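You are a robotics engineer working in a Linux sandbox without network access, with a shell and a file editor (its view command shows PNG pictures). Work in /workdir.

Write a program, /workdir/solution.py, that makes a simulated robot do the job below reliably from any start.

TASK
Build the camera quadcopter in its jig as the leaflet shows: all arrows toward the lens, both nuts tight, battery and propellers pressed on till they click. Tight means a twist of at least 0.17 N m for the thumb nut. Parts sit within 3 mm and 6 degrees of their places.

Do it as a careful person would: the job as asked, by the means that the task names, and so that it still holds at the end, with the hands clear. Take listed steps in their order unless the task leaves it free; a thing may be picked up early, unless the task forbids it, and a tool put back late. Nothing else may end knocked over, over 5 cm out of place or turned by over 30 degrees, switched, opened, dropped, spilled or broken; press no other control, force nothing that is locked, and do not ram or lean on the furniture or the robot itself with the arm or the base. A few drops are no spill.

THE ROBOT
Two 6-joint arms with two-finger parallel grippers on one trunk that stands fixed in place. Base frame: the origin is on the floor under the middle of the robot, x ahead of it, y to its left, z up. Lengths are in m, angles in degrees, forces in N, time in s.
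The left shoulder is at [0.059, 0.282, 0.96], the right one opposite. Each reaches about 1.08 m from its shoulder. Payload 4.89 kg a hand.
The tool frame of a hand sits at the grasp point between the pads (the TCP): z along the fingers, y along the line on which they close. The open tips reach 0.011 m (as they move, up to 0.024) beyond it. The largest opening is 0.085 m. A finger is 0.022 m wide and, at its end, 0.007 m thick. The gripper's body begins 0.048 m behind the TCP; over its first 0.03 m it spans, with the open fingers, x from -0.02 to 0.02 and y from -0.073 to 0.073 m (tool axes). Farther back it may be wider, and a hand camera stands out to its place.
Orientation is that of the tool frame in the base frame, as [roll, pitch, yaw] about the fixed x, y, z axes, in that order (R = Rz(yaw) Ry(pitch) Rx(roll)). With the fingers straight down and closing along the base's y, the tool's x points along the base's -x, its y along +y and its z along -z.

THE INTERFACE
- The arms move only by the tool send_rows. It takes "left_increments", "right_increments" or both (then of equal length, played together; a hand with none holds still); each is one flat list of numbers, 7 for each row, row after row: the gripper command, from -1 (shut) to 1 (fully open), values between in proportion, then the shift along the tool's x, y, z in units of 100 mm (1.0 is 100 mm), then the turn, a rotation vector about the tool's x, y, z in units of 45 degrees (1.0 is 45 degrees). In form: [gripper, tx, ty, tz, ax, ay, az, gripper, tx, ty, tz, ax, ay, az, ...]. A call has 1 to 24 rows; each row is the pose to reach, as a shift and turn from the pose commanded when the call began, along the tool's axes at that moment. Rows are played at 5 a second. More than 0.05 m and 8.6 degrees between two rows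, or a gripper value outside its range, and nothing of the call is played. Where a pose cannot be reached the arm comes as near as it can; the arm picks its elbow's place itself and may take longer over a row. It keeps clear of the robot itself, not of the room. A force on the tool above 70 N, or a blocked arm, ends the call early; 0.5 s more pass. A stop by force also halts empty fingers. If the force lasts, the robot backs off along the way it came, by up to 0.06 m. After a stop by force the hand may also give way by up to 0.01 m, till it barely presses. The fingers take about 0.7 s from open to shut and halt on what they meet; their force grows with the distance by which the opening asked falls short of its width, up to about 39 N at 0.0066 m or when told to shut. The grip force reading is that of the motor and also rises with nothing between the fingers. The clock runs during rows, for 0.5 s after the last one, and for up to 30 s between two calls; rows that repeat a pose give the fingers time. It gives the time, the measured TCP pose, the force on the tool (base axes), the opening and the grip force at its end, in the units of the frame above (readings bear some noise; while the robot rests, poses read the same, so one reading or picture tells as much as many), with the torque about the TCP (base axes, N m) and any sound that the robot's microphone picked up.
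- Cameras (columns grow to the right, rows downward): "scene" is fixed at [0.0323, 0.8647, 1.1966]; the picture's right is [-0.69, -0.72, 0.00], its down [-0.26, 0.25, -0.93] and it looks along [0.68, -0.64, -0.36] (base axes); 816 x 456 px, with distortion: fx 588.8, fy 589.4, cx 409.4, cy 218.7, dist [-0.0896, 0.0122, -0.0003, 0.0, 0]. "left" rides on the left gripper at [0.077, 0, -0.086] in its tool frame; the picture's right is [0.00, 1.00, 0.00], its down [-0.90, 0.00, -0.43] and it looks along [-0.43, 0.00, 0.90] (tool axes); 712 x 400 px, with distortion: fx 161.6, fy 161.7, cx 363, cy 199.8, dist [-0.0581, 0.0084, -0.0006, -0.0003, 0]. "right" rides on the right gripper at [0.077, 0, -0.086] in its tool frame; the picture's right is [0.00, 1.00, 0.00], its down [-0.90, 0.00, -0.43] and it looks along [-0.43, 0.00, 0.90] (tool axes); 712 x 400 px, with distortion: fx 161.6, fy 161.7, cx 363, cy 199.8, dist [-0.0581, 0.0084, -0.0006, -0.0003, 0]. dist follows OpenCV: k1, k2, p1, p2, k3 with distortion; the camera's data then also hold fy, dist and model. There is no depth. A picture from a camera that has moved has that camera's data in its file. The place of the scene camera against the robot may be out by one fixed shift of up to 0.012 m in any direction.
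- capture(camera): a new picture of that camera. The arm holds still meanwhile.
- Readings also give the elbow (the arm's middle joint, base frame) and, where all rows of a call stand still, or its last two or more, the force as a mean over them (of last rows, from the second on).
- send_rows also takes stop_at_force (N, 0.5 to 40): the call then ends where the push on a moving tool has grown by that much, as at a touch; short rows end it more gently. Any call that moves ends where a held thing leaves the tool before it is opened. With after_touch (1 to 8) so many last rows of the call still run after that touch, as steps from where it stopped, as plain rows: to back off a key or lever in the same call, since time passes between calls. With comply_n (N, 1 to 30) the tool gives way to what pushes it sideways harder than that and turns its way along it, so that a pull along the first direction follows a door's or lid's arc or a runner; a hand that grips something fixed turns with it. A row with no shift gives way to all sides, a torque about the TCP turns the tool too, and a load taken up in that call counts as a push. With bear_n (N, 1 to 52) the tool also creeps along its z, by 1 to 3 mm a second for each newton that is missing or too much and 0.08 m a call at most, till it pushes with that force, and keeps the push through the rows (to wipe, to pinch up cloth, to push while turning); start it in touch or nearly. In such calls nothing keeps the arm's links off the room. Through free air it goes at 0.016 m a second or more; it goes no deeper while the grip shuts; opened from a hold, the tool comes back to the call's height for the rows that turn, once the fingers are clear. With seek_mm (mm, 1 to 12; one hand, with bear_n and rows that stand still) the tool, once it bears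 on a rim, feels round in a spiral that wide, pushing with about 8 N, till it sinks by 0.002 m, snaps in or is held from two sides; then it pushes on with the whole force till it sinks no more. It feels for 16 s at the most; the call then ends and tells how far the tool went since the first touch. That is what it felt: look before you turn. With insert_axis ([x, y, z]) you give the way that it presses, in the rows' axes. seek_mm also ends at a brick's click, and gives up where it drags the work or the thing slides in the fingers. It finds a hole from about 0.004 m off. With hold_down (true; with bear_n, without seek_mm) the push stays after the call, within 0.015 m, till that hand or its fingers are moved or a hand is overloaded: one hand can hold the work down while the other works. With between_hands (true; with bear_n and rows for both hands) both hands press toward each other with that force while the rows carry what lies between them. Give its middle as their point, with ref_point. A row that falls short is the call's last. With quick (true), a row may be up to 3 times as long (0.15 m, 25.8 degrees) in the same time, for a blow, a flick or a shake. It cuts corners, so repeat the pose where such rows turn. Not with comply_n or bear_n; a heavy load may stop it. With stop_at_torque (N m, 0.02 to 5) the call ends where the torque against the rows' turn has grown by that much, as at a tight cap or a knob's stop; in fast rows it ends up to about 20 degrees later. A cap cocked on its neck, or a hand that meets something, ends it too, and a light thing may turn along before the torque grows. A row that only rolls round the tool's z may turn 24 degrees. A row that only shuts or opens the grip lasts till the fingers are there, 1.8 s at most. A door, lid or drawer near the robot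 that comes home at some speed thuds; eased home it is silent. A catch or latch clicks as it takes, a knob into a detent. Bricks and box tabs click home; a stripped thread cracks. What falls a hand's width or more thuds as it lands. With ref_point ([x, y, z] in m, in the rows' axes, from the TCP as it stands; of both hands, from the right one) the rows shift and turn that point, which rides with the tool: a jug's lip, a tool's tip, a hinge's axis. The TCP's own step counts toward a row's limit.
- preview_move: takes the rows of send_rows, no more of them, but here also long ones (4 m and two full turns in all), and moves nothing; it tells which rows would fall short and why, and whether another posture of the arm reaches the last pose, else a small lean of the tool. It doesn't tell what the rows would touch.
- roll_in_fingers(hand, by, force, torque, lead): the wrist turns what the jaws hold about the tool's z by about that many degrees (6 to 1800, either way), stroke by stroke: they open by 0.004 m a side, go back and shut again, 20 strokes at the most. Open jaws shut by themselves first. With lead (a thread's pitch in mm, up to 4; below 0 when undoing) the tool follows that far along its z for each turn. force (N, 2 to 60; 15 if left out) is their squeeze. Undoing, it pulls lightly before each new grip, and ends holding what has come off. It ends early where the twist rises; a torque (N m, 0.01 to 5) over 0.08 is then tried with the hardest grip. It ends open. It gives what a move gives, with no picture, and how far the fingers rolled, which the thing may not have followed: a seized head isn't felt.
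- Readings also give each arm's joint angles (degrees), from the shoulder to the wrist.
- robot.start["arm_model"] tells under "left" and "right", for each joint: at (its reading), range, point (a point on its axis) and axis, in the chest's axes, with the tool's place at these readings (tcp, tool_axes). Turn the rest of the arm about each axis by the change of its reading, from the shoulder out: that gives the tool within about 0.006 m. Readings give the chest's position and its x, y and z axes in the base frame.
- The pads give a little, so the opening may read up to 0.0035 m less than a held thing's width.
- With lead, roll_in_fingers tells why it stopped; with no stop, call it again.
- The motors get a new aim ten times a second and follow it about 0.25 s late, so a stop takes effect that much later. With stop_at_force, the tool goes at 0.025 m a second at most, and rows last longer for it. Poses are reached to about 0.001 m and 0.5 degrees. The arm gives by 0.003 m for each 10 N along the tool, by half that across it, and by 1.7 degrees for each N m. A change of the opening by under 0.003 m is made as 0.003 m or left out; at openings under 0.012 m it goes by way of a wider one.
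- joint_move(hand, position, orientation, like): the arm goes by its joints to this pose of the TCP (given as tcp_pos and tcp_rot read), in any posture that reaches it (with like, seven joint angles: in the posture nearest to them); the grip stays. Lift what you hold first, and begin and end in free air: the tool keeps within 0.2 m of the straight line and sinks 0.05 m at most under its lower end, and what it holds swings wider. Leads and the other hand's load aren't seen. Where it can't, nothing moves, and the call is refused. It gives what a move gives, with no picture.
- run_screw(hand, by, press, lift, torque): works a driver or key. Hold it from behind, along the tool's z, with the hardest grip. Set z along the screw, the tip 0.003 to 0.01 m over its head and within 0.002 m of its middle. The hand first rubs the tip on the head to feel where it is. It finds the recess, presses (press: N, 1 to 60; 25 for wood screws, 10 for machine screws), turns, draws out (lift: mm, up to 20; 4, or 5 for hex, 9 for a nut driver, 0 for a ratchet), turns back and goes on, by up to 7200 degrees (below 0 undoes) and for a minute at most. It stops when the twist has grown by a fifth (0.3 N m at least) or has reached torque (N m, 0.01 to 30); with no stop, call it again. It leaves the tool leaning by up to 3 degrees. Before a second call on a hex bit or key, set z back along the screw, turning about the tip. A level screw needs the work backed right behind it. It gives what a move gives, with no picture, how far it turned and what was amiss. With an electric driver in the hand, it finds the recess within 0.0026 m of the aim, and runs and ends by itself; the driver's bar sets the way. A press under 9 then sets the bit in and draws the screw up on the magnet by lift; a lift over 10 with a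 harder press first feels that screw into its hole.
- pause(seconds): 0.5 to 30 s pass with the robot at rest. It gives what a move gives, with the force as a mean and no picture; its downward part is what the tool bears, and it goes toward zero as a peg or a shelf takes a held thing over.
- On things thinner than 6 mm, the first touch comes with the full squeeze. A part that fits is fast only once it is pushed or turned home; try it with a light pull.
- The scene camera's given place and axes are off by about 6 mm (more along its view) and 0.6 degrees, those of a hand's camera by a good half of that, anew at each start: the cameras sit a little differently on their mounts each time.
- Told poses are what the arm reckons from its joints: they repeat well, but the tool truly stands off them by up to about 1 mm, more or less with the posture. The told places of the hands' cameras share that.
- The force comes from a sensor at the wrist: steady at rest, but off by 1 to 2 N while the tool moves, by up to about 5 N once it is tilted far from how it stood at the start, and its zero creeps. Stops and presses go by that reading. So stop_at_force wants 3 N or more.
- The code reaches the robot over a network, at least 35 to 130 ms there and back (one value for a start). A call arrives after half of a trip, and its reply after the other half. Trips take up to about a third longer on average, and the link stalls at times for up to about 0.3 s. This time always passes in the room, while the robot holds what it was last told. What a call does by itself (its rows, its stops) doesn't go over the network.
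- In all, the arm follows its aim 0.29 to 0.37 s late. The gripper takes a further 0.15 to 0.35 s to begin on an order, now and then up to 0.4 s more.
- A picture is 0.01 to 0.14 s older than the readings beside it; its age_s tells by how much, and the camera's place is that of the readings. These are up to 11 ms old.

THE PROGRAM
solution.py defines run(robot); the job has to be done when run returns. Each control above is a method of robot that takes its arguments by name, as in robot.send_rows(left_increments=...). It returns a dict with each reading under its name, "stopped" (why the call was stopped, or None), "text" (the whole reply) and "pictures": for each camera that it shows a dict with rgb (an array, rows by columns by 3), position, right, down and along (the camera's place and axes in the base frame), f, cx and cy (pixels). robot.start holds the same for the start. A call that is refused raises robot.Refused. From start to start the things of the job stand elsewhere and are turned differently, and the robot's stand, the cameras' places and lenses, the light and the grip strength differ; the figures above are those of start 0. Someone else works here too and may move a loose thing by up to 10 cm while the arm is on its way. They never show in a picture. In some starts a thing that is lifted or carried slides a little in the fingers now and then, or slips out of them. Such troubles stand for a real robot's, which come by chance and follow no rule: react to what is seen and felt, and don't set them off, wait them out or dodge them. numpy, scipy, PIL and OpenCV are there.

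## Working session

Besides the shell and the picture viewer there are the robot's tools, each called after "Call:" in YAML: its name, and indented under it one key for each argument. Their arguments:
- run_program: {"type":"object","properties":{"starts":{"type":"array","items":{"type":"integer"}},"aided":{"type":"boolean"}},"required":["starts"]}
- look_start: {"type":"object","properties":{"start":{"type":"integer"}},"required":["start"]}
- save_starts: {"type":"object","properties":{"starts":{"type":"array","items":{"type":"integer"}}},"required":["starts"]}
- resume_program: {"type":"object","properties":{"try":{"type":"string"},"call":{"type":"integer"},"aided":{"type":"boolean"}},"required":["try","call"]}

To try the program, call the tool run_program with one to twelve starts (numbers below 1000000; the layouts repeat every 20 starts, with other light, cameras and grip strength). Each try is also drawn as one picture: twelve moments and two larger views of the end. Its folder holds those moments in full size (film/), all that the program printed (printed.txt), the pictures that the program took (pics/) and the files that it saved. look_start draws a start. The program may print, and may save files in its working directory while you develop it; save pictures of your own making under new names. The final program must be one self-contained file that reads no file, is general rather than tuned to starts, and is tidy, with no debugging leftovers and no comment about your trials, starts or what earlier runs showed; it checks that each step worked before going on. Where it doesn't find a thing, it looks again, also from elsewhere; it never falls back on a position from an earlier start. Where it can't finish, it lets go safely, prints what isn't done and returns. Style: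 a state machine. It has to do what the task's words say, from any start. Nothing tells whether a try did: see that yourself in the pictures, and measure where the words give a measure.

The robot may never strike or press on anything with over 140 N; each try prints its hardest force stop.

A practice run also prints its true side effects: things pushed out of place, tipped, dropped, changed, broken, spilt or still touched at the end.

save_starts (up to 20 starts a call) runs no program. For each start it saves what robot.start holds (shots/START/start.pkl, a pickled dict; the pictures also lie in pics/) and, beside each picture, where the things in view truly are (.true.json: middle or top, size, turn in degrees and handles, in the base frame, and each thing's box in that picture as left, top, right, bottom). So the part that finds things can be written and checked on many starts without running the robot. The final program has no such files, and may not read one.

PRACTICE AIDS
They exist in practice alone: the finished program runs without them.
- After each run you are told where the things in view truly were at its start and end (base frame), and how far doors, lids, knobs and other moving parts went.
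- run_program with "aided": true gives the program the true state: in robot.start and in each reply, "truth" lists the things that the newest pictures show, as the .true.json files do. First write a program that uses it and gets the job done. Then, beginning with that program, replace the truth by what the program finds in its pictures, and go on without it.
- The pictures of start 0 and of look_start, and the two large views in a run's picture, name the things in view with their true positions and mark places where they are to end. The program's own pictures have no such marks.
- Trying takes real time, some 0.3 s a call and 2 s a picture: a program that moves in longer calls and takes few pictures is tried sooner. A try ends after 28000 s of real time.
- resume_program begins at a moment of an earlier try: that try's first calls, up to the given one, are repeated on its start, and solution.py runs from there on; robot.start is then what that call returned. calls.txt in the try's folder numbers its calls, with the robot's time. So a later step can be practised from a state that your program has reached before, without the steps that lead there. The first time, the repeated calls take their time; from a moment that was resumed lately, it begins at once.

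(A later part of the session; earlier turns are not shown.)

```bash
cd /workdir; cat dev/src/j_look.py
```

```text
from i_plan import *  # DEV


# ---------------------------------------------------------------- looking round

SLIDING = (np.array([1, 0.3, 2]) * MM, (0.2, 3, 0.3))


def facing(direction):
    """Fingers down, with the camera looking along this direction."""
    return turn(Z, np.degrees(np.arctan2(direction[1], direction[0]))) @ DOWN


def upright(tool):
    """The nearest rotation to the tool's with the fingers no more than 20 degrees from straight down."""
    lean = 180 - tilt(tool)
    return tool[:3, :3] if lean < 20 else turn(np.cross(tool[:3, 2], -Z), lean - 20) @ tool[:3, :3]


class Lookout:
    """Takes pictures with the hands' cameras and keeps the world up to date with them."""

    def __init__(self, world, planner):
        self.world, self.planner = world, planner

    def find_jig(self):
        for ahead, lean in ((0.65, 12), (0.75, 20), (0.55, 5)):
            views = []
            for hand in sorted(self.world.hands, key=lambda hand: hand.pose[1, 3] * hand.outward):
                hand.move(frame(turn(Y, -lean) @ DOWN, (ahead, 0.19 * hand.outward, 1.02)), pace=2)
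                views.append(hand.look())
            pose, match = find_jig(views)
            if match > 0.45:
                self.world.jig, self.world.fixtures = Thing(JIG, pose), [Thing(UNSEEN, pose)]
                return True
        return False

    def circle_jig(self, hand):
        """Views of the jig from several sides."""
        centre, views = self.world.jig.pose[:3, 3], []
        radial = unit((centre - hand.base) * [1, 1, 0])
        for yaw, short, height, lean in ((-80, 0.05, 0.17, 0), (0, 0.15, 0.15, 25), (0, 0.04, 0.19, 0),
                                         (70, 0.1, 0.17, 15), (140, 0.03, 0.16, 0)):
            ahead = turn(Z, yaw * hand.outward) @ radial
            views += self.world.observe(hand, centre, centre - short * ahead + height * Z,
                                        turn(np.cross(ahead, Z), lean) @ facing(ahead), 0.07)
        return views

    def sweep(self, hand, shift=0.0):
        """Views of the hand's half of the table."""
        views = []
        for row, aside in enumerate((0.44, 0.27, 0.09)):
            for ahead in (-0.17, -0.01, 0.15)[::-1 if row % 2 else 1]:
                spot = self.world.jig.pose[:3, 3] + (ahead + shift / 2, (aside + shift) * hand.outward, 0)
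                views += self.world.observe(hand, spot, spot + 0.2 * Z, facing(X), 0.06)
        return views

    def touch_table(self, hand, views):
        """The table's height, felt at a bare spot near the jig."""
        world = self.world
        plan = Plan(views, world.jig.pose[:3, 3], (0.22, 0.4), 5 * MM)
        spots = plan.grid[ndimage.distance_transform_edt(np.pad(plan.layer("table", 0) > 0.6, 1))[1:-1, 1:-1] * plan.step > 0.034]
        spots = spots[np.argsort(np.linalg.norm(spots - world.jig.pose[:3, 3] + 0.1 * X, axis=1))]
        for spot in spots[::10][:4]:
            hand.opening = 22 * MM
            tool = frame(facing(spot - hand.base), spot + tip_reach(hand.opening) * Z)
            if hand.reaches(shifted(tool, 0.07 * Z)):
                world.travel(hand, shifted(tool, 0.05 * Z))
                touched = (hand.feel(shifted(tool, 4 * MM * Z), -Z, 5 * MM, 4)
                           or hand.feel(shifted(tool, -5 * MM * Z), -Z, 0.5 * MM, 3))
                note("touch", hand.side, (hand.pose[:3, 3] - tool[:3, 3]) / MM, hand.force, hand.width / MM)  # DEV
                height = hand.pose[2, 3] - tip_reach(hand.width)
                hand.move(shifted(tool, 0.05 * Z))
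                if touched and abs(height - world.table) < 3 * MM:
                    return height
        return world.table

    def calibrate(self, hand, first):
        """Learn how the hand's camera sits. Gives the views taken, which cover the hand's half of the table."""
        world, agreed = self.world, self.world.jig.pose
        close = self.circle_jig(hand)
        world.jig.pose, hand.mount, match = calibrate(close, agreed, hand.mount, 10 * MM)
        note("calibrated", hand.side, world.jig.pose[:3, 3] / MM, mmdeg(difference(hand.mount, np.eye(4))), match)  # DEV
        if match < 0.35:
            world.jig.pose, hand.mount = agreed, np.eye(4)
            raise Setback(f"the {hand.side} camera does not show the jig as it should")
        views = close + self.sweep(hand)
        felt = shifted(world.jig.pose, (self.touch_table(hand, views) - world.table) * Z)
        felt, hand.mount, match = calibrate(close, felt, hand.mount, 0.003 * MM)
        note("felt", hand.side, felt[:3, 3] / MM, mmdeg(difference(hand.mount, np.eye(4))), match)  # DEV
        world.jig.pose = frame(turn(Z, heading(felt)), felt[:3, 3]) if first else agreed
        hand.bias = world.jig.pose[:3, 3] - felt[:3, 3]
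        hand.pose = shifted(hand.pose, hand.bias)
        for view in views:
            view.tool, view.screens = shifted(view.tool, hand.bias), [(model, shifted(pose, hand.bias)) for model, pose in view.screens]
            view.remount(hand.mount)
        return views

    def map_table(self, views):
        """Find the table's rim, the leaflet and the trays."""
        world = self.world
        plan = Plan(views, apply(world.jig.pose, (-0.03, 0, 0)), (0.29, 0.63), 5 * MM)
        world.rim = plan.tabletop()
        pose, match = find_leaflet(views, world.jig.pose)
        world.fixtures = [Thing(LEAFLET, pose)] if match > 0.35 else world.fixtures
        for kind in TRAYS:
            world.fixtures += search(kind, 1, plan, world.things(), world.rim)
        for rest in (tray for tray in world.fixtures if tray.kind is REST):
            showing = best_views(views, rest.centre, 6)
            rest.pose = max((rest.pose @ frame(turn(Z, yaw)) for yaw in SQUARE),
                            key=lambda pose: support([Outline(view, RAILS, pose).measure(2) for view in showing], 1.2))

    def missing(self, kind):
        return kind.count - sum(thing.kind is kind for thing in self.world.things())

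    def seats(self, kind):
        """Poses at which a part of this kind would stand on a seat that is due, or be caught on its guides."""
        return [shifted(step.place(self.world), share * step.entry * Z)
                for step in self.planner.due() if step.kind is kind for share in (0, 0.4, 0.75)]

    def nearest_hand(self, point):
        return min(self.world.hands, key=lambda hand: np.linalg.norm(hand.base - point) + 0.1 * np.linalg.norm(hand.pose[:3, 3] - point))

    def scan_table(self, views, undisturbed=False):
        """Find the missing parts in views of the whole table; for those that don't stand upright, follow up their colours."""
        world = self.world
        plan = Plan(views, apply(world.jig.pose, (-0.03, 0, 0)), (0.27, 0.6))
        for kind in filter(self.missing, PARTS):
            for thing in search(kind, self.missing(kind), plan, world.things(), world.rim):
                thing.doubtful = not undisturbed or tilt(thing.pose) > ASKEW
                world.loose += [thing] * (thing.quality > PLAUSIBLE)
        for kind in filter(self.missing, PARTS):
            for spot in [*plan.clues(kind, [thing for thing in world.things() if thing.kind not in TRAYS], world.rim), world.jig.pose[:3, 3]]:
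                if self.missing(kind):
                    self.look_round(self.nearest_hand(spot), spot)

    def find_parts(self, views, centre, half):
        """Add to the world those missing parts that the views show round a point: first the upright, then the others."""
        world, plan, hints = self.world, Plan(views, centre, half), {}
        for kind in filter(self.missing, PARTS):
            found = search(kind, self.missing(kind), plan, world.things(), world.rim)
            hints[kind] = [thing.pose for thing in found] + self.seats(kind)
            for thing in found:
                thing.doubtful = True
                world.loose += [thing] * (thing.quality > SURE)
        for kind in PARTS:
            for _ in range(self.missing(kind)):
                thing = Rummage(kind, views, world.things(), centre, half, world.rim).best(hints[kind])
                if not thing:
                    break
                thing.doubtful = True
                world.loose.append(thing)

    def close_views(self, hand, part, like, count, height=0.125):
        views, size = [], min(part.model.radius, 0.04)
        for ahead, aside in ((0.015, 0.03), (0.04, -0.03), (-0.005, -0.01), (0.02, -0.11), (0.02, 0.11))[:count]:
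            eye = part.centre + like @ (ahead, aside, 0) + height * Z
            views += self.world.observe(hand, part.centre, eye, like, size, 0.14)
        return views

    def examine(self, part):
        """Look at a part from several sides to learn which way up it lies. It is forgotten if it isn't there."""
        world, part.doubtful = self.world, False
        hand = self.nearest_hand(part.centre)
        views = self.close_views(hand, part, facing(part.centre - hand.base), 5, 0.14)
        if len(views) > 1:
            centre, half = np.r_[part.centre[:2], world.table], 1.5 * part.model.radius + 0.03
            found = Rummage(part.kind, views, world.things(part), centre, half, world.rim).best([part.pose] + self.seats(part.kind))
            if found:
                part.pose, part.quality = found.pose, found.quality
                note("examined", part.kind.name, part.centre / MM, tilt(part.pose), part.quality, len(views))  # DEV
                show(views, part.model, part.pose, screens_near(part, world.things()))  # DEV
            else:
                world.loose.remove(part)
                self.look_round(hand, part.centre)

    def remeasure(self, part, views):
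        """Bring a loose part's pose up to date. False if the views don't show it there."""
        world = self.world
        others = world.things(part)
        tried = [refine(Thing(part.model, part.pose @ lookalike, part.kind), views, others, world.table, (7, 5, 3, 2, 1.5), 1)
                 for lookalike in part.kind.lookalikes]
        best = max(tried, key=lambda thing: thing.quality)
        note("remeasure", part.kind.name, len(views), [round(t.quality, 2) for t in tried], mmdeg(difference(best.pose, part.pose)), tilt(best.pose))  # DEV
        shown = best.quality > np.clip(0.8 * part.quality, DOUBTFUL, PLAUSIBLE)
        if shown:
            note("grounded", hover(best, others, world.table) / MM)  # DEV
            part.pose, part.quality = grounded(best, others, world.table).pose, best.quality
        return shown

    def inspect(self, hand, part, like):
        """Measure a loose part and its neighbours from near by. False, and the part forgotten, if it is not there."""
        world = self.world
        views = self.close_views(hand, part, like, 2 if tilt(part.pose) < 1 else 3)
        if not views:
            raise Setback(f"the {hand.side} camera can't get near the {part.kind.name}")
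        if not self.remeasure(part, views):
            world.loose.remove(part)
            self.look_round(hand, part.centre)
            return False
        show(views, part.model, part.pose, screens_near(part, world.things()))  # DEV
        for other in world.loose:
            near = other is not part and other.gap(part.centre[None])[0] < 0.045
            if near and len(best_views(views, other.centre, 2)) == 2:
                self.remeasure(other, views)
        return True

    def look_round(self, hand, centre):
        """Look for missing parts in the surroundings of a point."""
        world, views, centre = self.world, [], np.r_[centre[:2], self.world.table]
        like = facing(centre - hand.base)
        height = 0.24 if np.linalg.norm(centre - world.jig.pose[:3, 3]) < 0.2 else 0.2
        for i, j in CORNERS:
            spot = centre + like @ (0.06 * i, 0.06 * j, 0)
            views += world.observe(hand, spot, spot + height * Z, like, 0.06)
        self.find_parts(views, centre, 0.17)

    def look_everywhere(self, shift):
        """Search the whole table for the parts that are missing, or no longer where they were."""
        world, views = self.world, []
        for hand in world.hands:
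            views += self.sweep(hand, shift)
        for part in list(world.loose):
            showing = best_views(views, part.centre, 5)
            if len(showing) > 1 and not self.remeasure(part, showing):
                world.loose.remove(part)
        self.scan_table(views)

    def learn_hold(self, hand, level):
        """See how the part just gripped sits in the fingers, and how it looks there."""
        model, view = hand.load.model, hand.look().balance(self.world.jig.pose)
        spread = (np.array([0.15, 0.3, 0.1]) * MM, (0.1, 0.1, 0.5)) if level else (np.array([0.5, 0.3, 0.5]) * MM, (1, 1.5, 1.5))
        nominal = hand.hold  # DEV
        hand.hold = fit(model, hand.hold, [view.aboard()], (4, 3, 2, 1.5), spread)[0]
        hand.sight, outlines = fit(model, hand.hold, [view.aboard()], (3, 2, 1.5), SLIDING)
        note("hold", mmdeg(difference(hand.hold @ (m := frame(origin=model.centre)), nominal @ m)), "sight", mmdeg(difference(hand.sight @ m, nominal @ m)), quality(outlines))  # DEV
        show([view], model, view.tool @ hand.hold)  # DEV
        return quality(outlines)

    def watch_hold(self, hand, views):
        """Follow a slide of the held part in the fingers. Gives how far its farthest point has moved."""
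        model, aboard = hand.load.model, [view.aboard() for view in views]
        tip = frame(origin=(tip_reach(hand.width) - 4 * MM) * Z)
        slides = [tip @ frame(turn(Y, pitch), drop * MM * Z) @ inverse(tip) for pitch in (0, -12, 12) for drop in (0, 4, 8)]
        fits = [fit(model, slide @ hand.sight, aboard, (4, 3, 2, 1.5), SLIDING) for slide in slides]
        merits = [quality(outlines) * (1 if rank else 1.2) for rank, (_, outlines) in enumerate(fits)]
        sight = fits[np.argmax(merits)][0]
        before, after = (apply(pose, model.vertices) for pose in (hand.sight, sight))
        pixels = np.linalg.norm(aboard[0].project(after) - aboard[0].project(before), axis=1).mean()
        note("slide", mmdeg(difference(sight @ (m := frame(origin=model.centre)), hand.sight @ m)), "px", pixels, np.array(merits))  # DEV
        show(views[-1:], model, views[-1].tool @ sight)  # DEV
        if pixels < 1:
            return 0.0
        hand.hold, hand.sight = sight @ inverse(hand.sight) @ hand.hold, sight
        return np.linalg.norm(after - before, axis=1).max()

    def views_beside(self, hand, hover):
        """Views of a seat from both sides of a hover over it, past the held part."""
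        world, views = self.world, []
        cloud = world.cloud(world.things(hand.load), hover[:3, 3], 0.35)
        for side in sorted((1, -1), key=lambda side: side * hover[:3, 1] @ (hover[:3, 3] - hand.pose[:3, 3])):
            poses = [shifted(hover, unit(hover[:3, 0] * [1, 1, 0]) * -back + hover[:3, 1] * side * aside + rise * Z)
                     for aside, back, rise in itertools.product((0.028, 0.012, 0), (0.035, 0), (0, 0.015, 0.03))]
            pose = next((pose for pose in poses if hand.reaches(pose) and world.clearance(hand, pose, cloud, 6 * MM) > 4 * MM), hover)
            world.travel(hand, pose, settle=2)
            views.append(hand.look().balance(world.jig.pose))
        return views

    def measure_seat(self, step, views, part, pose):
        """How a step's seat has to be moved to agree with views that also show a part, at a pose for each view."""
        world = self.world
        if step.carrier:
            anchors, model, place = [step.carrier.part], ARM.model, step.carrier.part.pose
        else:
            anchors, place = [world.jig] + [thing for thing in world.seated if thing.kind is not ARM and thing is not part], world.jig.pose
            model = Model([solid.moved(inverse(place) @ thing.pose) for thing in anchors for solid in thing.model.solids])
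        screens = screens_near(Thing(model, place), world.things(part, *anchors))
        views = [copy.copy(view) for view in views]
        for view in views:
            view.screens = view.screens + [(part.model, pose(view))]
        seen, outlines = fit(model, place, views, (4, 3, 2, 1.5), (np.array([2, 2, 0.3]) * MM, (0.03, 0.03, 1.5)), screens)
        note("seat", mmdeg(difference(seen @ step.seat, place @ step.seat)), support(outlines))  # DEV
        show(views, model, seen, screens)  # DEV
        return seen @ inverse(place)

    def measure_fit(self, step, views, part, nominal):
        """Where the views show a step's seat and the part that should lie on it, and how well they show the part."""
        seat = self.measure_seat(step, views, part, lambda view: part.pose) @ nominal
        screens = screens_near(part, self.world.things())
        snug = (0.3 * MM, 0.4)
        trials = [(seat, snug, 1.15), (seat, (3 * MM, 4), 1.0)] + [(seat @ other, snug, 1.07) for other in part.kind.lookalikes[1:]]
        fits = [(*fit(part.model, pose, views, (5, 4, 3, 2, 1.5), spread, screens), favour) for pose, spread, favour in trials]
        pose, outlines, _ = max(fits, key=lambda fitted: fitted[2] * quality(fitted[1]))
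        note("verify", mmdeg(difference(pose @ (m := frame(origin=part.model.centre)), seat @ m)), quality(outlines), np.array([quality(f[1]) for f in fits]))  # DEV
        show(views, part.model, pose, screens)  # DEV
        return seat, pose, quality(outlines)

    def measure_swing(self, step, views, part, seat):
        """How far a seat on a motor stands aside of its place in the jig: the arms have play on their pins."""
        place = self.measure_seat(step.carrier, views, part, lambda view: part.pose) @ step.place(self.world)
        note("swing", (inverse(place) @ seat)[:3, 3] / MM)  # DEV
        return place[:3, 1] * (place[:3, 1] @ (seat[:3, 3] - place[:3, 3]))
```

```bash
cd /workdir; cat dev/src/k_job.py
```

```text
from j_look import *  # DEV


# ---------------------------------------------------------------- the job

class Job:
    """The state machine: each state does one thing, checks it, and returns the next state."""

    TIGHT = 0.21        # N m that a nut has to bear at the least
    SNUG = 0.26         # N m at which it is no longer run down in long strokes
    AMPLE = 0.32        # N m that it is turned to, if the pads hold
    SWING = 1.1 * MM    # how far a motor may stand aside of its place
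    PATIENCE = 10       # setbacks borne without a part being fitted
    EFFORT = 45         # moves planned without a part being fitted

    def __init__(self, robot):
        self.robot, self.ear = robot, Ear()
        self.world = World([Hand(robot, side, self.ear) for side in ("left", "right")])
        self.planner = Planner(self.world)
        self.lookout = Lookout(self.world, self.planner)
        self.steps = self.planner.steps  # DEV
        self.move = self.seat = self.seen = self.swing = None
        self.suspects, self.suspected = [], False
        self.surveyed = self.audited = self.mounted = self.fast = False
        self.progress = self.setbacks = self.efforts = self.searches = self.unfound = 0
        self.aims = self.fastenings = self.swings = self.put_downs = 0

    def run(self, state):
        """Go from state to state. Whatever goes wrong in one, a refused call or an unreadable picture too, is a setback."""
        while state:
            TAG[:] = [state.__name__, self.move and self.move.part.kind.name]  # DEV
            note(f"== {state.__name__} t={max(h.reply['time'] for h in self.world.hands):.0f} call={CALLS[0]} cpu={time.process_time():.0f}")  # DEV
            try:
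                state = state()
            except Exception as trouble:
                if not isinstance(trouble, Setback): note(traceback.format_exc())  # DEV
                print(f"Setback in {state.__name__}: {trouble}")
                note(f"SETBACK {trouble}")  # DEV
                self.setbacks += 1
                state = self.recover if self.setbacks < self.PATIENCE else self.finish

    def survey(self):
        """Find the jig, learn the cameras' mounts, and find all that lies on the table."""
        world, views = self.world, []
        if not self.lookout.find_jig():
            raise Setback("the jig is not in sight")
        for hand in sorted(world.hands, key=lambda hand: np.linalg.norm(hand.base - world.jig.pose[:3, 3])):
            views += self.lookout.calibrate(hand, not views)
        self.lookout.map_table(views)
        self.surveyed = True
        self.lookout.scan_table(views, undisturbed=True)
        note("found", [(t.kind.name[:3], round(t.quality, 2)) for t in world.loose])  # DEV
        return self.choose

    def choose(self):
        """Plan the next move for the earliest stage of the leaflet that is still open."""
        checkpoint(self)  # DEV
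        self.efforts += 1
        self.ear.clicked = self.suspected = False
        if self.ear.alarmed:
            self.ear.alarmed, self.suspects = False, [step for step in self.planner.steps if step.part and step.kind in PRESSES]
        if self.suspects and self.efforts < self.EFFORT:
            return self.recheck
        if not self.planner.due() or self.efforts > self.EFFORT:
            return self.finish
        if any(part.doubtful for part in self.world.loose):
            return self.examine
        if sum(map(self.lookout.missing, PARTS)) > self.unfound:
            return self.search
        self.move = move = self.planner.next_move()
        if not move:
            return self.search
        note("choose", move.part.kind.name, "fit" if move.step else "relay", move.hand.side, move.cost, move.taking.grip.pitch, move.part.centre, move.leaving.tool[:3, 3], "tilts", np.array([tilt(move.part.pose), tilt(move.leaving.pose), 180 - tilt(move.taking.tool), 180 - tilt(move.leaving.tool)]).round())  # DEV
        if move.taking is move.leaving:
            self.seat = move.leaving.pose
            self.mount()
            return self.verify
        if move.step and move.step.covers and not self.audited:
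            return self.audit
        return self.take if (move.part, move.hand) in self.planner.seen else self.inspect

    def audit(self):
        """Before a plate goes over them, see that the parts which lie open on their seats have not been knocked off."""
        hand = self.move.hand
        for step in self.move.step.covers:
            part = step.part
            views = self.lookout.close_views(hand, part, facing(part.centre - hand.base), 2)
            if len(views) < 2:
                continue
            seat, pose, match = self.lookout.measure_fit(step, views, part, part.pose)
            if match < max(FAINT, 0.55 * part.quality) or not step.holds(pose, seat):
                self.reopen(step).doubtful = True
                raise Setback(f"the {part.kind.name} is no longer on its seat")
        self.audited = True
        return self.choose

    def recheck(self):
        """A push fit was heard to come off, but not which one: each of them is looked at and pressed once more."""
        step = self.suspects.pop()
        self.reopen(step)
        self.move = self.planner.staying(step)
        if not self.move:
            return self.choose
        self.seat, self.suspected = self.move.leaving.pose, True
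        self.mount()
        return self.verify

    def reopen(self, step):
        """Count a step as open again, and its part as loose. Gives the part."""
        part, step.part = step.part, None
        self.world.seated.remove(part)
        self.world.loose.append(part)
        return part

    def examine(self):
        """Make sure of a part that has fallen or toppled, or that showed badly from afar."""
        self.planner.seen.clear()
        self.lookout.examine(next(part for part in self.world.loose if part.doubtful))
        return self.choose

    def search(self):
        """With a part lost or no move in sight, go over the whole table again, from other places than before."""
        self.searches += 1
        if self.searches > 4:
            return self.finish
        self.lookout.look_everywhere((0.06, -0.05, 0.02, -0.02)[self.searches - 1])
        self.planner.seen, self.unfound = set(), sum(map(self.lookout.missing, PARTS))
        note("found", [(t.kind.name[:3], round(t.quality, 2)) for t in self.world.loose])  # DEV
        return self.choose

    def inspect(self):
        """See from near by that the part is still there, and just how it lies."""
        hand, part = self.move.hand, self.move.part
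        hand.opening = self.move.taking.opening
        if self.lookout.inspect(hand, part, upright(self.move.taking.tool)):
            self.planner.seen.add((part, hand))
        return self.choose

    def take(self):
        """Grip the part and lift it clear."""
        hand, part, taking = self.move.hand, self.move.part, self.move.taking
        self.planner.seen, self.planner.misfit, self.audited, self.aims, self.put_downs = set(), None, False, 0, 0
        hand.opening, way = taking.opening, taking.tool[:3, 2]
        self.world.travel(hand, shifted(taking.tool, -0.026 * way), settle=2)
        hand.feel(taking.tool, way, 4 * MM, 4)
        note("down", mmdeg(difference(hand.pose, taking.tool)), hand.force)  # DEV
        if hand.short_of(taking.tool, way) > 2.5 * MM:
            raise Setback(f"the fingers met something on their way to the {part.kind.name}")
        hand.set_opening(0)
        note("shut", hand.width / MM, taking.grip.width / MM, hand.force, hand.reply[hand.side + "_gripper_force"])  # DEV
        if abs(hand.width - taking.grip.width) > 2.5 * MM:
            raise Setback(f"the fingers did not close on the {part.kind.name} as they should")
        aside = difference(inverse(hand.pose) @ taking.tool, np.eye(4)) * [1, 0, 1, 0, 1, 0]
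        hand.load, hand.held_width = part, hand.width
        hand.hold = nudged(np.eye(4), aside) @ inverse(taking.grip.tool)
        self.lookout.learn_hold(hand, tilt(part.pose) < 1)
        gripped, rise = hand.pose, max(0.022, self.world.headroom(part, part.pose) + 6 * MM)
        if hand.feel(shifted(gripped, rise * Z), Z, 5 * MM, 6):
            hand.feel(gripped, -Z, 2 * MM, 6)
            self.let_go(taking.opening)
            raise Setback(f"the {part.kind.name} did not come up freely")
        return self.aim if self.move.step else self.set_down

    def let_go(self, opening):
        hand = self.move.hand
        hand.load = None
        if hand.opening < opening:
            hand.set_opening(opening)
        hand.back_off(0.03)

    def set_down(self):
        """Stand the held part on the free place chosen for it."""
        hand, part, leaving = self.move.hand, self.move.part, self.move.leaving
        self.world.travel(hand, shifted(leaving.pose @ inverse(hand.hold), 0.022 * Z), settle=2)
        self.lookout.watch_hold(hand, [hand.look().balance(self.world.jig.pose)])
        goal = leaving.pose @ inverse(hand.hold)
        hand.feel(shifted(goal, -4 * MM * Z), -Z, 2 * MM, 3.5)
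        note("set", mmdeg(difference(hand.pose, goal)), hand.force)  # DEV
        high = hand.short_of(goal, -Z) > 4 * MM
        if high and self.put_downs < 2:
            hand.feel(shifted(hand.pose, 0.02 * Z), Z, 5 * MM, 10)
            raise Setback(f"the {part.kind.name} does not get down to the table here")
        part.doubtful = high or max(tilt(part.pose), 10 * tilt(leaving.pose)) > ASKEW
        rotation = leaving.pose[:3, :3]
        rotation = align(rotation @ part.model.settled(-rotation[2]), -Z) @ rotation
        part.pose = shifted(lying(part.model, rotation), np.r_[apply(leaving.pose, part.model.centre)[:2], self.world.table])
        self.let_go(leaving.opening)
        return self.choose

    def aim(self):
        """Carry the part to its seat, and measure the two against each other."""
        hand, part, step = self.move.hand, self.move.part, self.move.step
        self.aims += 1
        views = self.lookout.views_beside(hand, shifted(self.move.leaving.pose @ inverse(hand.hold), (step.entry + 6 * MM) * Z))
        self.lookout.watch_hold(hand, views)
        self.seat = self.lookout.measure_seat(step, views, part, lambda view: view.tool @ hand.hold) @ self.move.leaving.pose
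        return self.insert

    def insert(self):
        """Lower the part over its guides, feeling for them where it is stopped short."""
        hand, part, step = self.move.hand, self.move.part, self.move.step
        goal = self.seat @ inverse(hand.hold)
        above = shifted(goal, (step.entry + 5 * MM) * Z)
        self.world.go(hand, above)
        line, sought = goal, np.inf
        while True:
            hand.feel(shifted(line, -step.sink * Z), -Z, 1.5 * MM, 4)
            if step.rest < hand.short_of(goal, -Z) < step.rest + 5.5 * MM:
                note("first", mmdeg(difference(hand.pose, goal)), hand.force)  # DEV
                hand.feel(shifted(line, -step.sink * Z), -Z, 0.7 * MM, 7)
            short = hand.short_of(goal, -Z)
            note("felt", mmdeg(difference(hand.pose, goal)), hand.force)  # DEV
            if short < step.rest:
                self.mount()
                return self.release if self.fast else self.screw if part.kind is NUT else self.push
            if short > min(sought - 2 * MM, step.entry + 2.5 * MM):
                break
            hand.seek(3)
            note("sought", mmdeg(difference(hand.pose, goal)), hand.force)  # DEV
            if angle_between(hand.pose[:3, 2], goal[:3, 2]) > 3:
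                break    # the hand has only tipped over the place where the part is caught
            line, sought = shifted(hand.pose, -hand.short_of(goal, -Z) * Z), short
        hand.feel(shifted(hand.pose, (hand.short_of(above, Z) + 8 * MM) * Z), Z, 5 * MM, 15)
        if self.aims > 1:
            raise Setback(f"the {part.kind.name} does not go onto its seat")
        return self.aim

    def mount(self):
        """From now on the part is on its seat, and is never lifted again: it might take the rest along."""
        part = self.move.part
        part.pose, self.move.hand.load, self.mounted = self.seat, None, True
        self.fast, self.fastenings, self.swings = part.kind is not NUT and part.kind not in PRESSES, 0, 0

    def push(self):
        """Push the part down its seat while it is still in the fingers, for it to click home."""
        hand = self.move.hand
        if not self.ear.clicked:
            hand.bear(26)
            note("pushed", mmdeg(difference(hand.pose, self.seat @ inverse(hand.hold))), int(self.ear.clicked))  # DEV
        return self.release

    def screw(self):
        """Run the nut down its stud till it begins to bear."""
        hand = self.move.hand
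        spot = np.r_[hand.pose[:2, 3], self.seat[2, 3] + 8.3 * MM + tip_reach(24 * MM)]
        for _ in range(10):
            why = str(hand.read(self.robot.roll_in_fingers(hand=hand.side, by=420, lead=1, torque=self.SNUG))["stopped"])
            note("rolled", (hand.pose[:3, 3] - spot) / MM, hand.width / MM, hand.force, tilt(hand.pose), hand.roll(hand.pose), hand.roll(self.move.leaving.tool))  # DEV
            hand.opening = max(hand.width, 30 * MM)
            if "nothing" in why:
                break
            if "torque" in why:
                hand.move(hand.posed(spot, -Z, np.clip(hand.roll(hand.pose) - 25, -160, 85)))
                return self.tighten
            if np.linalg.norm(hand.pose[:3, 3] - spot) > 0.8 * MM:
                hand.move(frame(hand.pose[:3, :3], spot))
        return self.release

    def tighten(self):
        """Turn the nut on in small steps, reading its twist at rest. The pads bite on its corners and slide over its flats."""
        hand, idle, twists = self.move.hand, [], [0.0]
        for _ in range(3):
            hand.read(self.robot.pause(seconds=0.5))
            idle.append(hand.twist)
        hand.set_opening(0)
        while len(twists) < 18 and np.mean(twists[-2:]) < self.AMPLE:
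            hand.send([frame(turn(Z, 4.5))] * 2)
            twists.append(hand.twist - np.mean(idle))
        note("twists", np.array(idle), np.array(twists[1:]), hand.roll(hand.pose), hand.width / MM, hand.force, hand.reply[hand.side + "_gripper_force"])  # DEV
        self.fast = max(twists) > self.TIGHT
        return self.release

    def release(self):
        """Let go of the part on its seat."""
        self.let_go(max(self.move.leaving.opening, self.move.hand.width + 3 * MM * (self.move.part.kind is NUT)))
        return self.verify

    def verify(self):
        """See that the part is on its seat, and fast if it has to be. If it isn't there, it counts as loose again."""
        hand, part, step = self.move.hand, self.move.part, self.move.step
        views = self.lookout.close_views(hand, part, upright(hand.pose), 2)
        if not views:
            raise Setback(f"the {hand.side} camera can't get near the {part.kind.name}")
        self.seat, pose, part.quality = self.lookout.measure_fit(step, views, part, self.move.leaving.pose)
        self.seen = pose
        if step.carrier and self.ear.clicked and self.swings < 2:
            self.swing, self.swings = self.lookout.measure_swing(step, views, part, self.seat), self.swings + 1
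            if np.linalg.norm(self.swing) > self.SWING:
                return self.regrip
        if part.kind in PRESSES and self.ear.clicked or part.kind is NUT and self.fast:
            return self.record
        if part.quality < FAINT:
            self.mounted = False
            self.world.loose.remove(part)
            self.lookout.look_round(hand, part.centre)
            raise Setback(f"the {part.kind.name} is not to be seen on its seat")
        if step.holds(pose, self.seat):
            self.fastenings += 1
            if self.fast:
                return self.record
            if self.fastenings < 3:
                return self.regrip if part.kind is NUT else self.press
            if part.kind is NUT and pose[2, 3] < self.seat[2, 3] + 4 * MM:
                print("A thumb nut is on its thread, but does not take up the twist.")
                return self.finish
            self.planner.misfit = part
        part.pose, self.mounted = pose, False
        raise Setback(f"the {part.kind.name} has not gone home on its seat")

    def regrip(self):
        """Bring the open fingers down round a nut on its stud, or round a propeller's hub on its shaft."""
        hand, part, grip = self.move.hand, self.move.part, self.move.leaving.grip
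        hand.opening, goal = grip.width + 7.5 * MM, self.seat @ grip.tool
        way = goal[:3, 2]
        self.world.go(hand, shifted(goal, -0.025 * way), settle=2)
        if hand.feel(goal, way, 3 * MM, 4) and hand.short_of(goal, way) > 3 * MM:
            raise Setback(f"the fingers met something on their way to the {part.kind.name}")
        return self.screw if part.kind is NUT else self.straighten

    def straighten(self):
        """Swing an arm back to the middle of its play, by the hub of its propeller; hub and hand both give a little."""
        hand, way = self.move.hand, -unit(self.swing)
        goal = shifted(self.seat @ self.move.leaving.grip.tool, 0.4 * MM * way - self.swing)
        hand.set_opening(0)
        note("held", mmdeg(difference(hand.pose, goal)), hand.force, hand.width / MM)  # DEV
        if not hand.feel(goal, way, MM, 12):
            note("halfway", hand.short_of(goal, way) / MM, hand.force)  # DEV
            hand.nudge(way * np.clip(hand.short_of(goal, way), 0, 1.5 * MM))
        note("swung", self.swing / MM, hand.short_of(goal, way) / MM, hand.force, hand.width / MM)  # DEV
        return self.release

    def press(self):
        """Press the part home with the fingertips, till it clicks."""
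        hand, part, planner = self.move.hand, self.move.part, self.planner
        poses = [(self.seat @ frame(turn(Z, yaw)), 0) for yaw in part.kind.spins]
        accesses = planner.reachable(PRESSES[part.kind], poses, 0.02, [hand])
        for access in accesses:
            access.cost += access.grip.cost + angle_between(access.tool[:3, 0], hand.pose[:3, 0]) / 90
        pressing = min(accesses, key=lambda access: access.cost, default=None)
        if not pressing:
            raise Setback(f"the {part.kind.name} can't be pressed from here")
        hand.opening = pressing.grip.width
        self.world.go(hand, shifted(pressing.tool, 0.016 * Z), settle=2)
        hand.feel(shifted(pressing.tool, -3 * MM * Z), -Z, 1.5 * MM, 4)
        lie = inverse(self.seat) @ self.seen
        tipped = abs(lie[0, 2]) > np.radians(1.5)
        if part.kind is BATTERY and (tipped or lie[2, 3] < 1.2 * MM):
            # It is past its clips, so one of its ends is caught on an end stop: draw it off.
            hand.nudge(1.5 * MM * np.sign(lie[0, 2] if tipped else -lie[0, 3]) * self.seat[:3, 0] - MM * Z)
        for force in (26, 38):
            if not self.ear.clicked:
                hand.bear(force)
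                note("pressed", force, mmdeg(difference(hand.pose, pressing.tool)), hand.force, int(self.ear.clicked), hand.width / MM)  # DEV
        hand.move(shifted(pressing.tool, 0.02 * Z))
        self.ear.clicked |= self.suspected
        return self.verify

    def record(self):
        """Count the step as done."""
        part, step = self.move.part, self.move.step
        part.pose, step.part, self.mounted, self.ear.clicked = self.move.leaving.pose, part, False, False
        self.world.loose.remove(part)
        self.world.seated.append(part)
        if len(self.world.seated) > self.progress:
            self.progress, self.setbacks, self.efforts, self.searches = len(self.world.seated), 0, 0, 0
        return self.choose

    def recover(self):
        """After a setback: put down what is held, or get the fingers clear and see what has become of the part."""
        self.planner.seen.clear()
        if not self.surveyed:
            return self.survey
        if not self.move:
            return self.choose
        hand, part, world = self.move.hand, self.move.part, self.world
        hand.read(self.robot.pause(seconds=1))
        if hand.load and hand.gripping():
            self.put_downs += 1
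            elsewhere = self.put_downs < 3 and self.planner.putting_down(self.move)
            if elsewhere:
                self.move = elsewhere
                return self.set_down
            hand.feel(shifted(hand.pose, (world.table - hand.pose[2, 3]) * Z), -Z, 4 * MM, 4)
        lost, hand.load = hand.load, None
        if hand.opening == 0:
            hand.set_opening(max(hand.width + 5 * MM, self.move.taking.opening))
        if hand.pose[2, 3] < world.table + 0.12:
            hand.back_off(0.03)
        if lost:
            world.loose.remove(part)
            self.lookout.look_round(hand, hand.pose[:3, 3])
        return self.verify if self.mounted else self.choose

    def finish(self):
        """Put down what is still held, take the hands away, and say what is left undone."""
        world = self.world
        for hand in world.hands if world.jig else ():
            try:
                if hand.load and self.recover() == self.set_down:
                    self.set_down()
                world.park(hand)
            except Exception as trouble:
                print(f"The {hand.side} hand stays where it is: {trouble}")
        undone = [step.kind.name for step in self.planner.steps if not step.part]
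        print("Not fitted: " + ", ".join(undone) if undone else "The quadcopter is built.")


def run(robot):
    job = Job(robot)
    job.run(job.survey)
```

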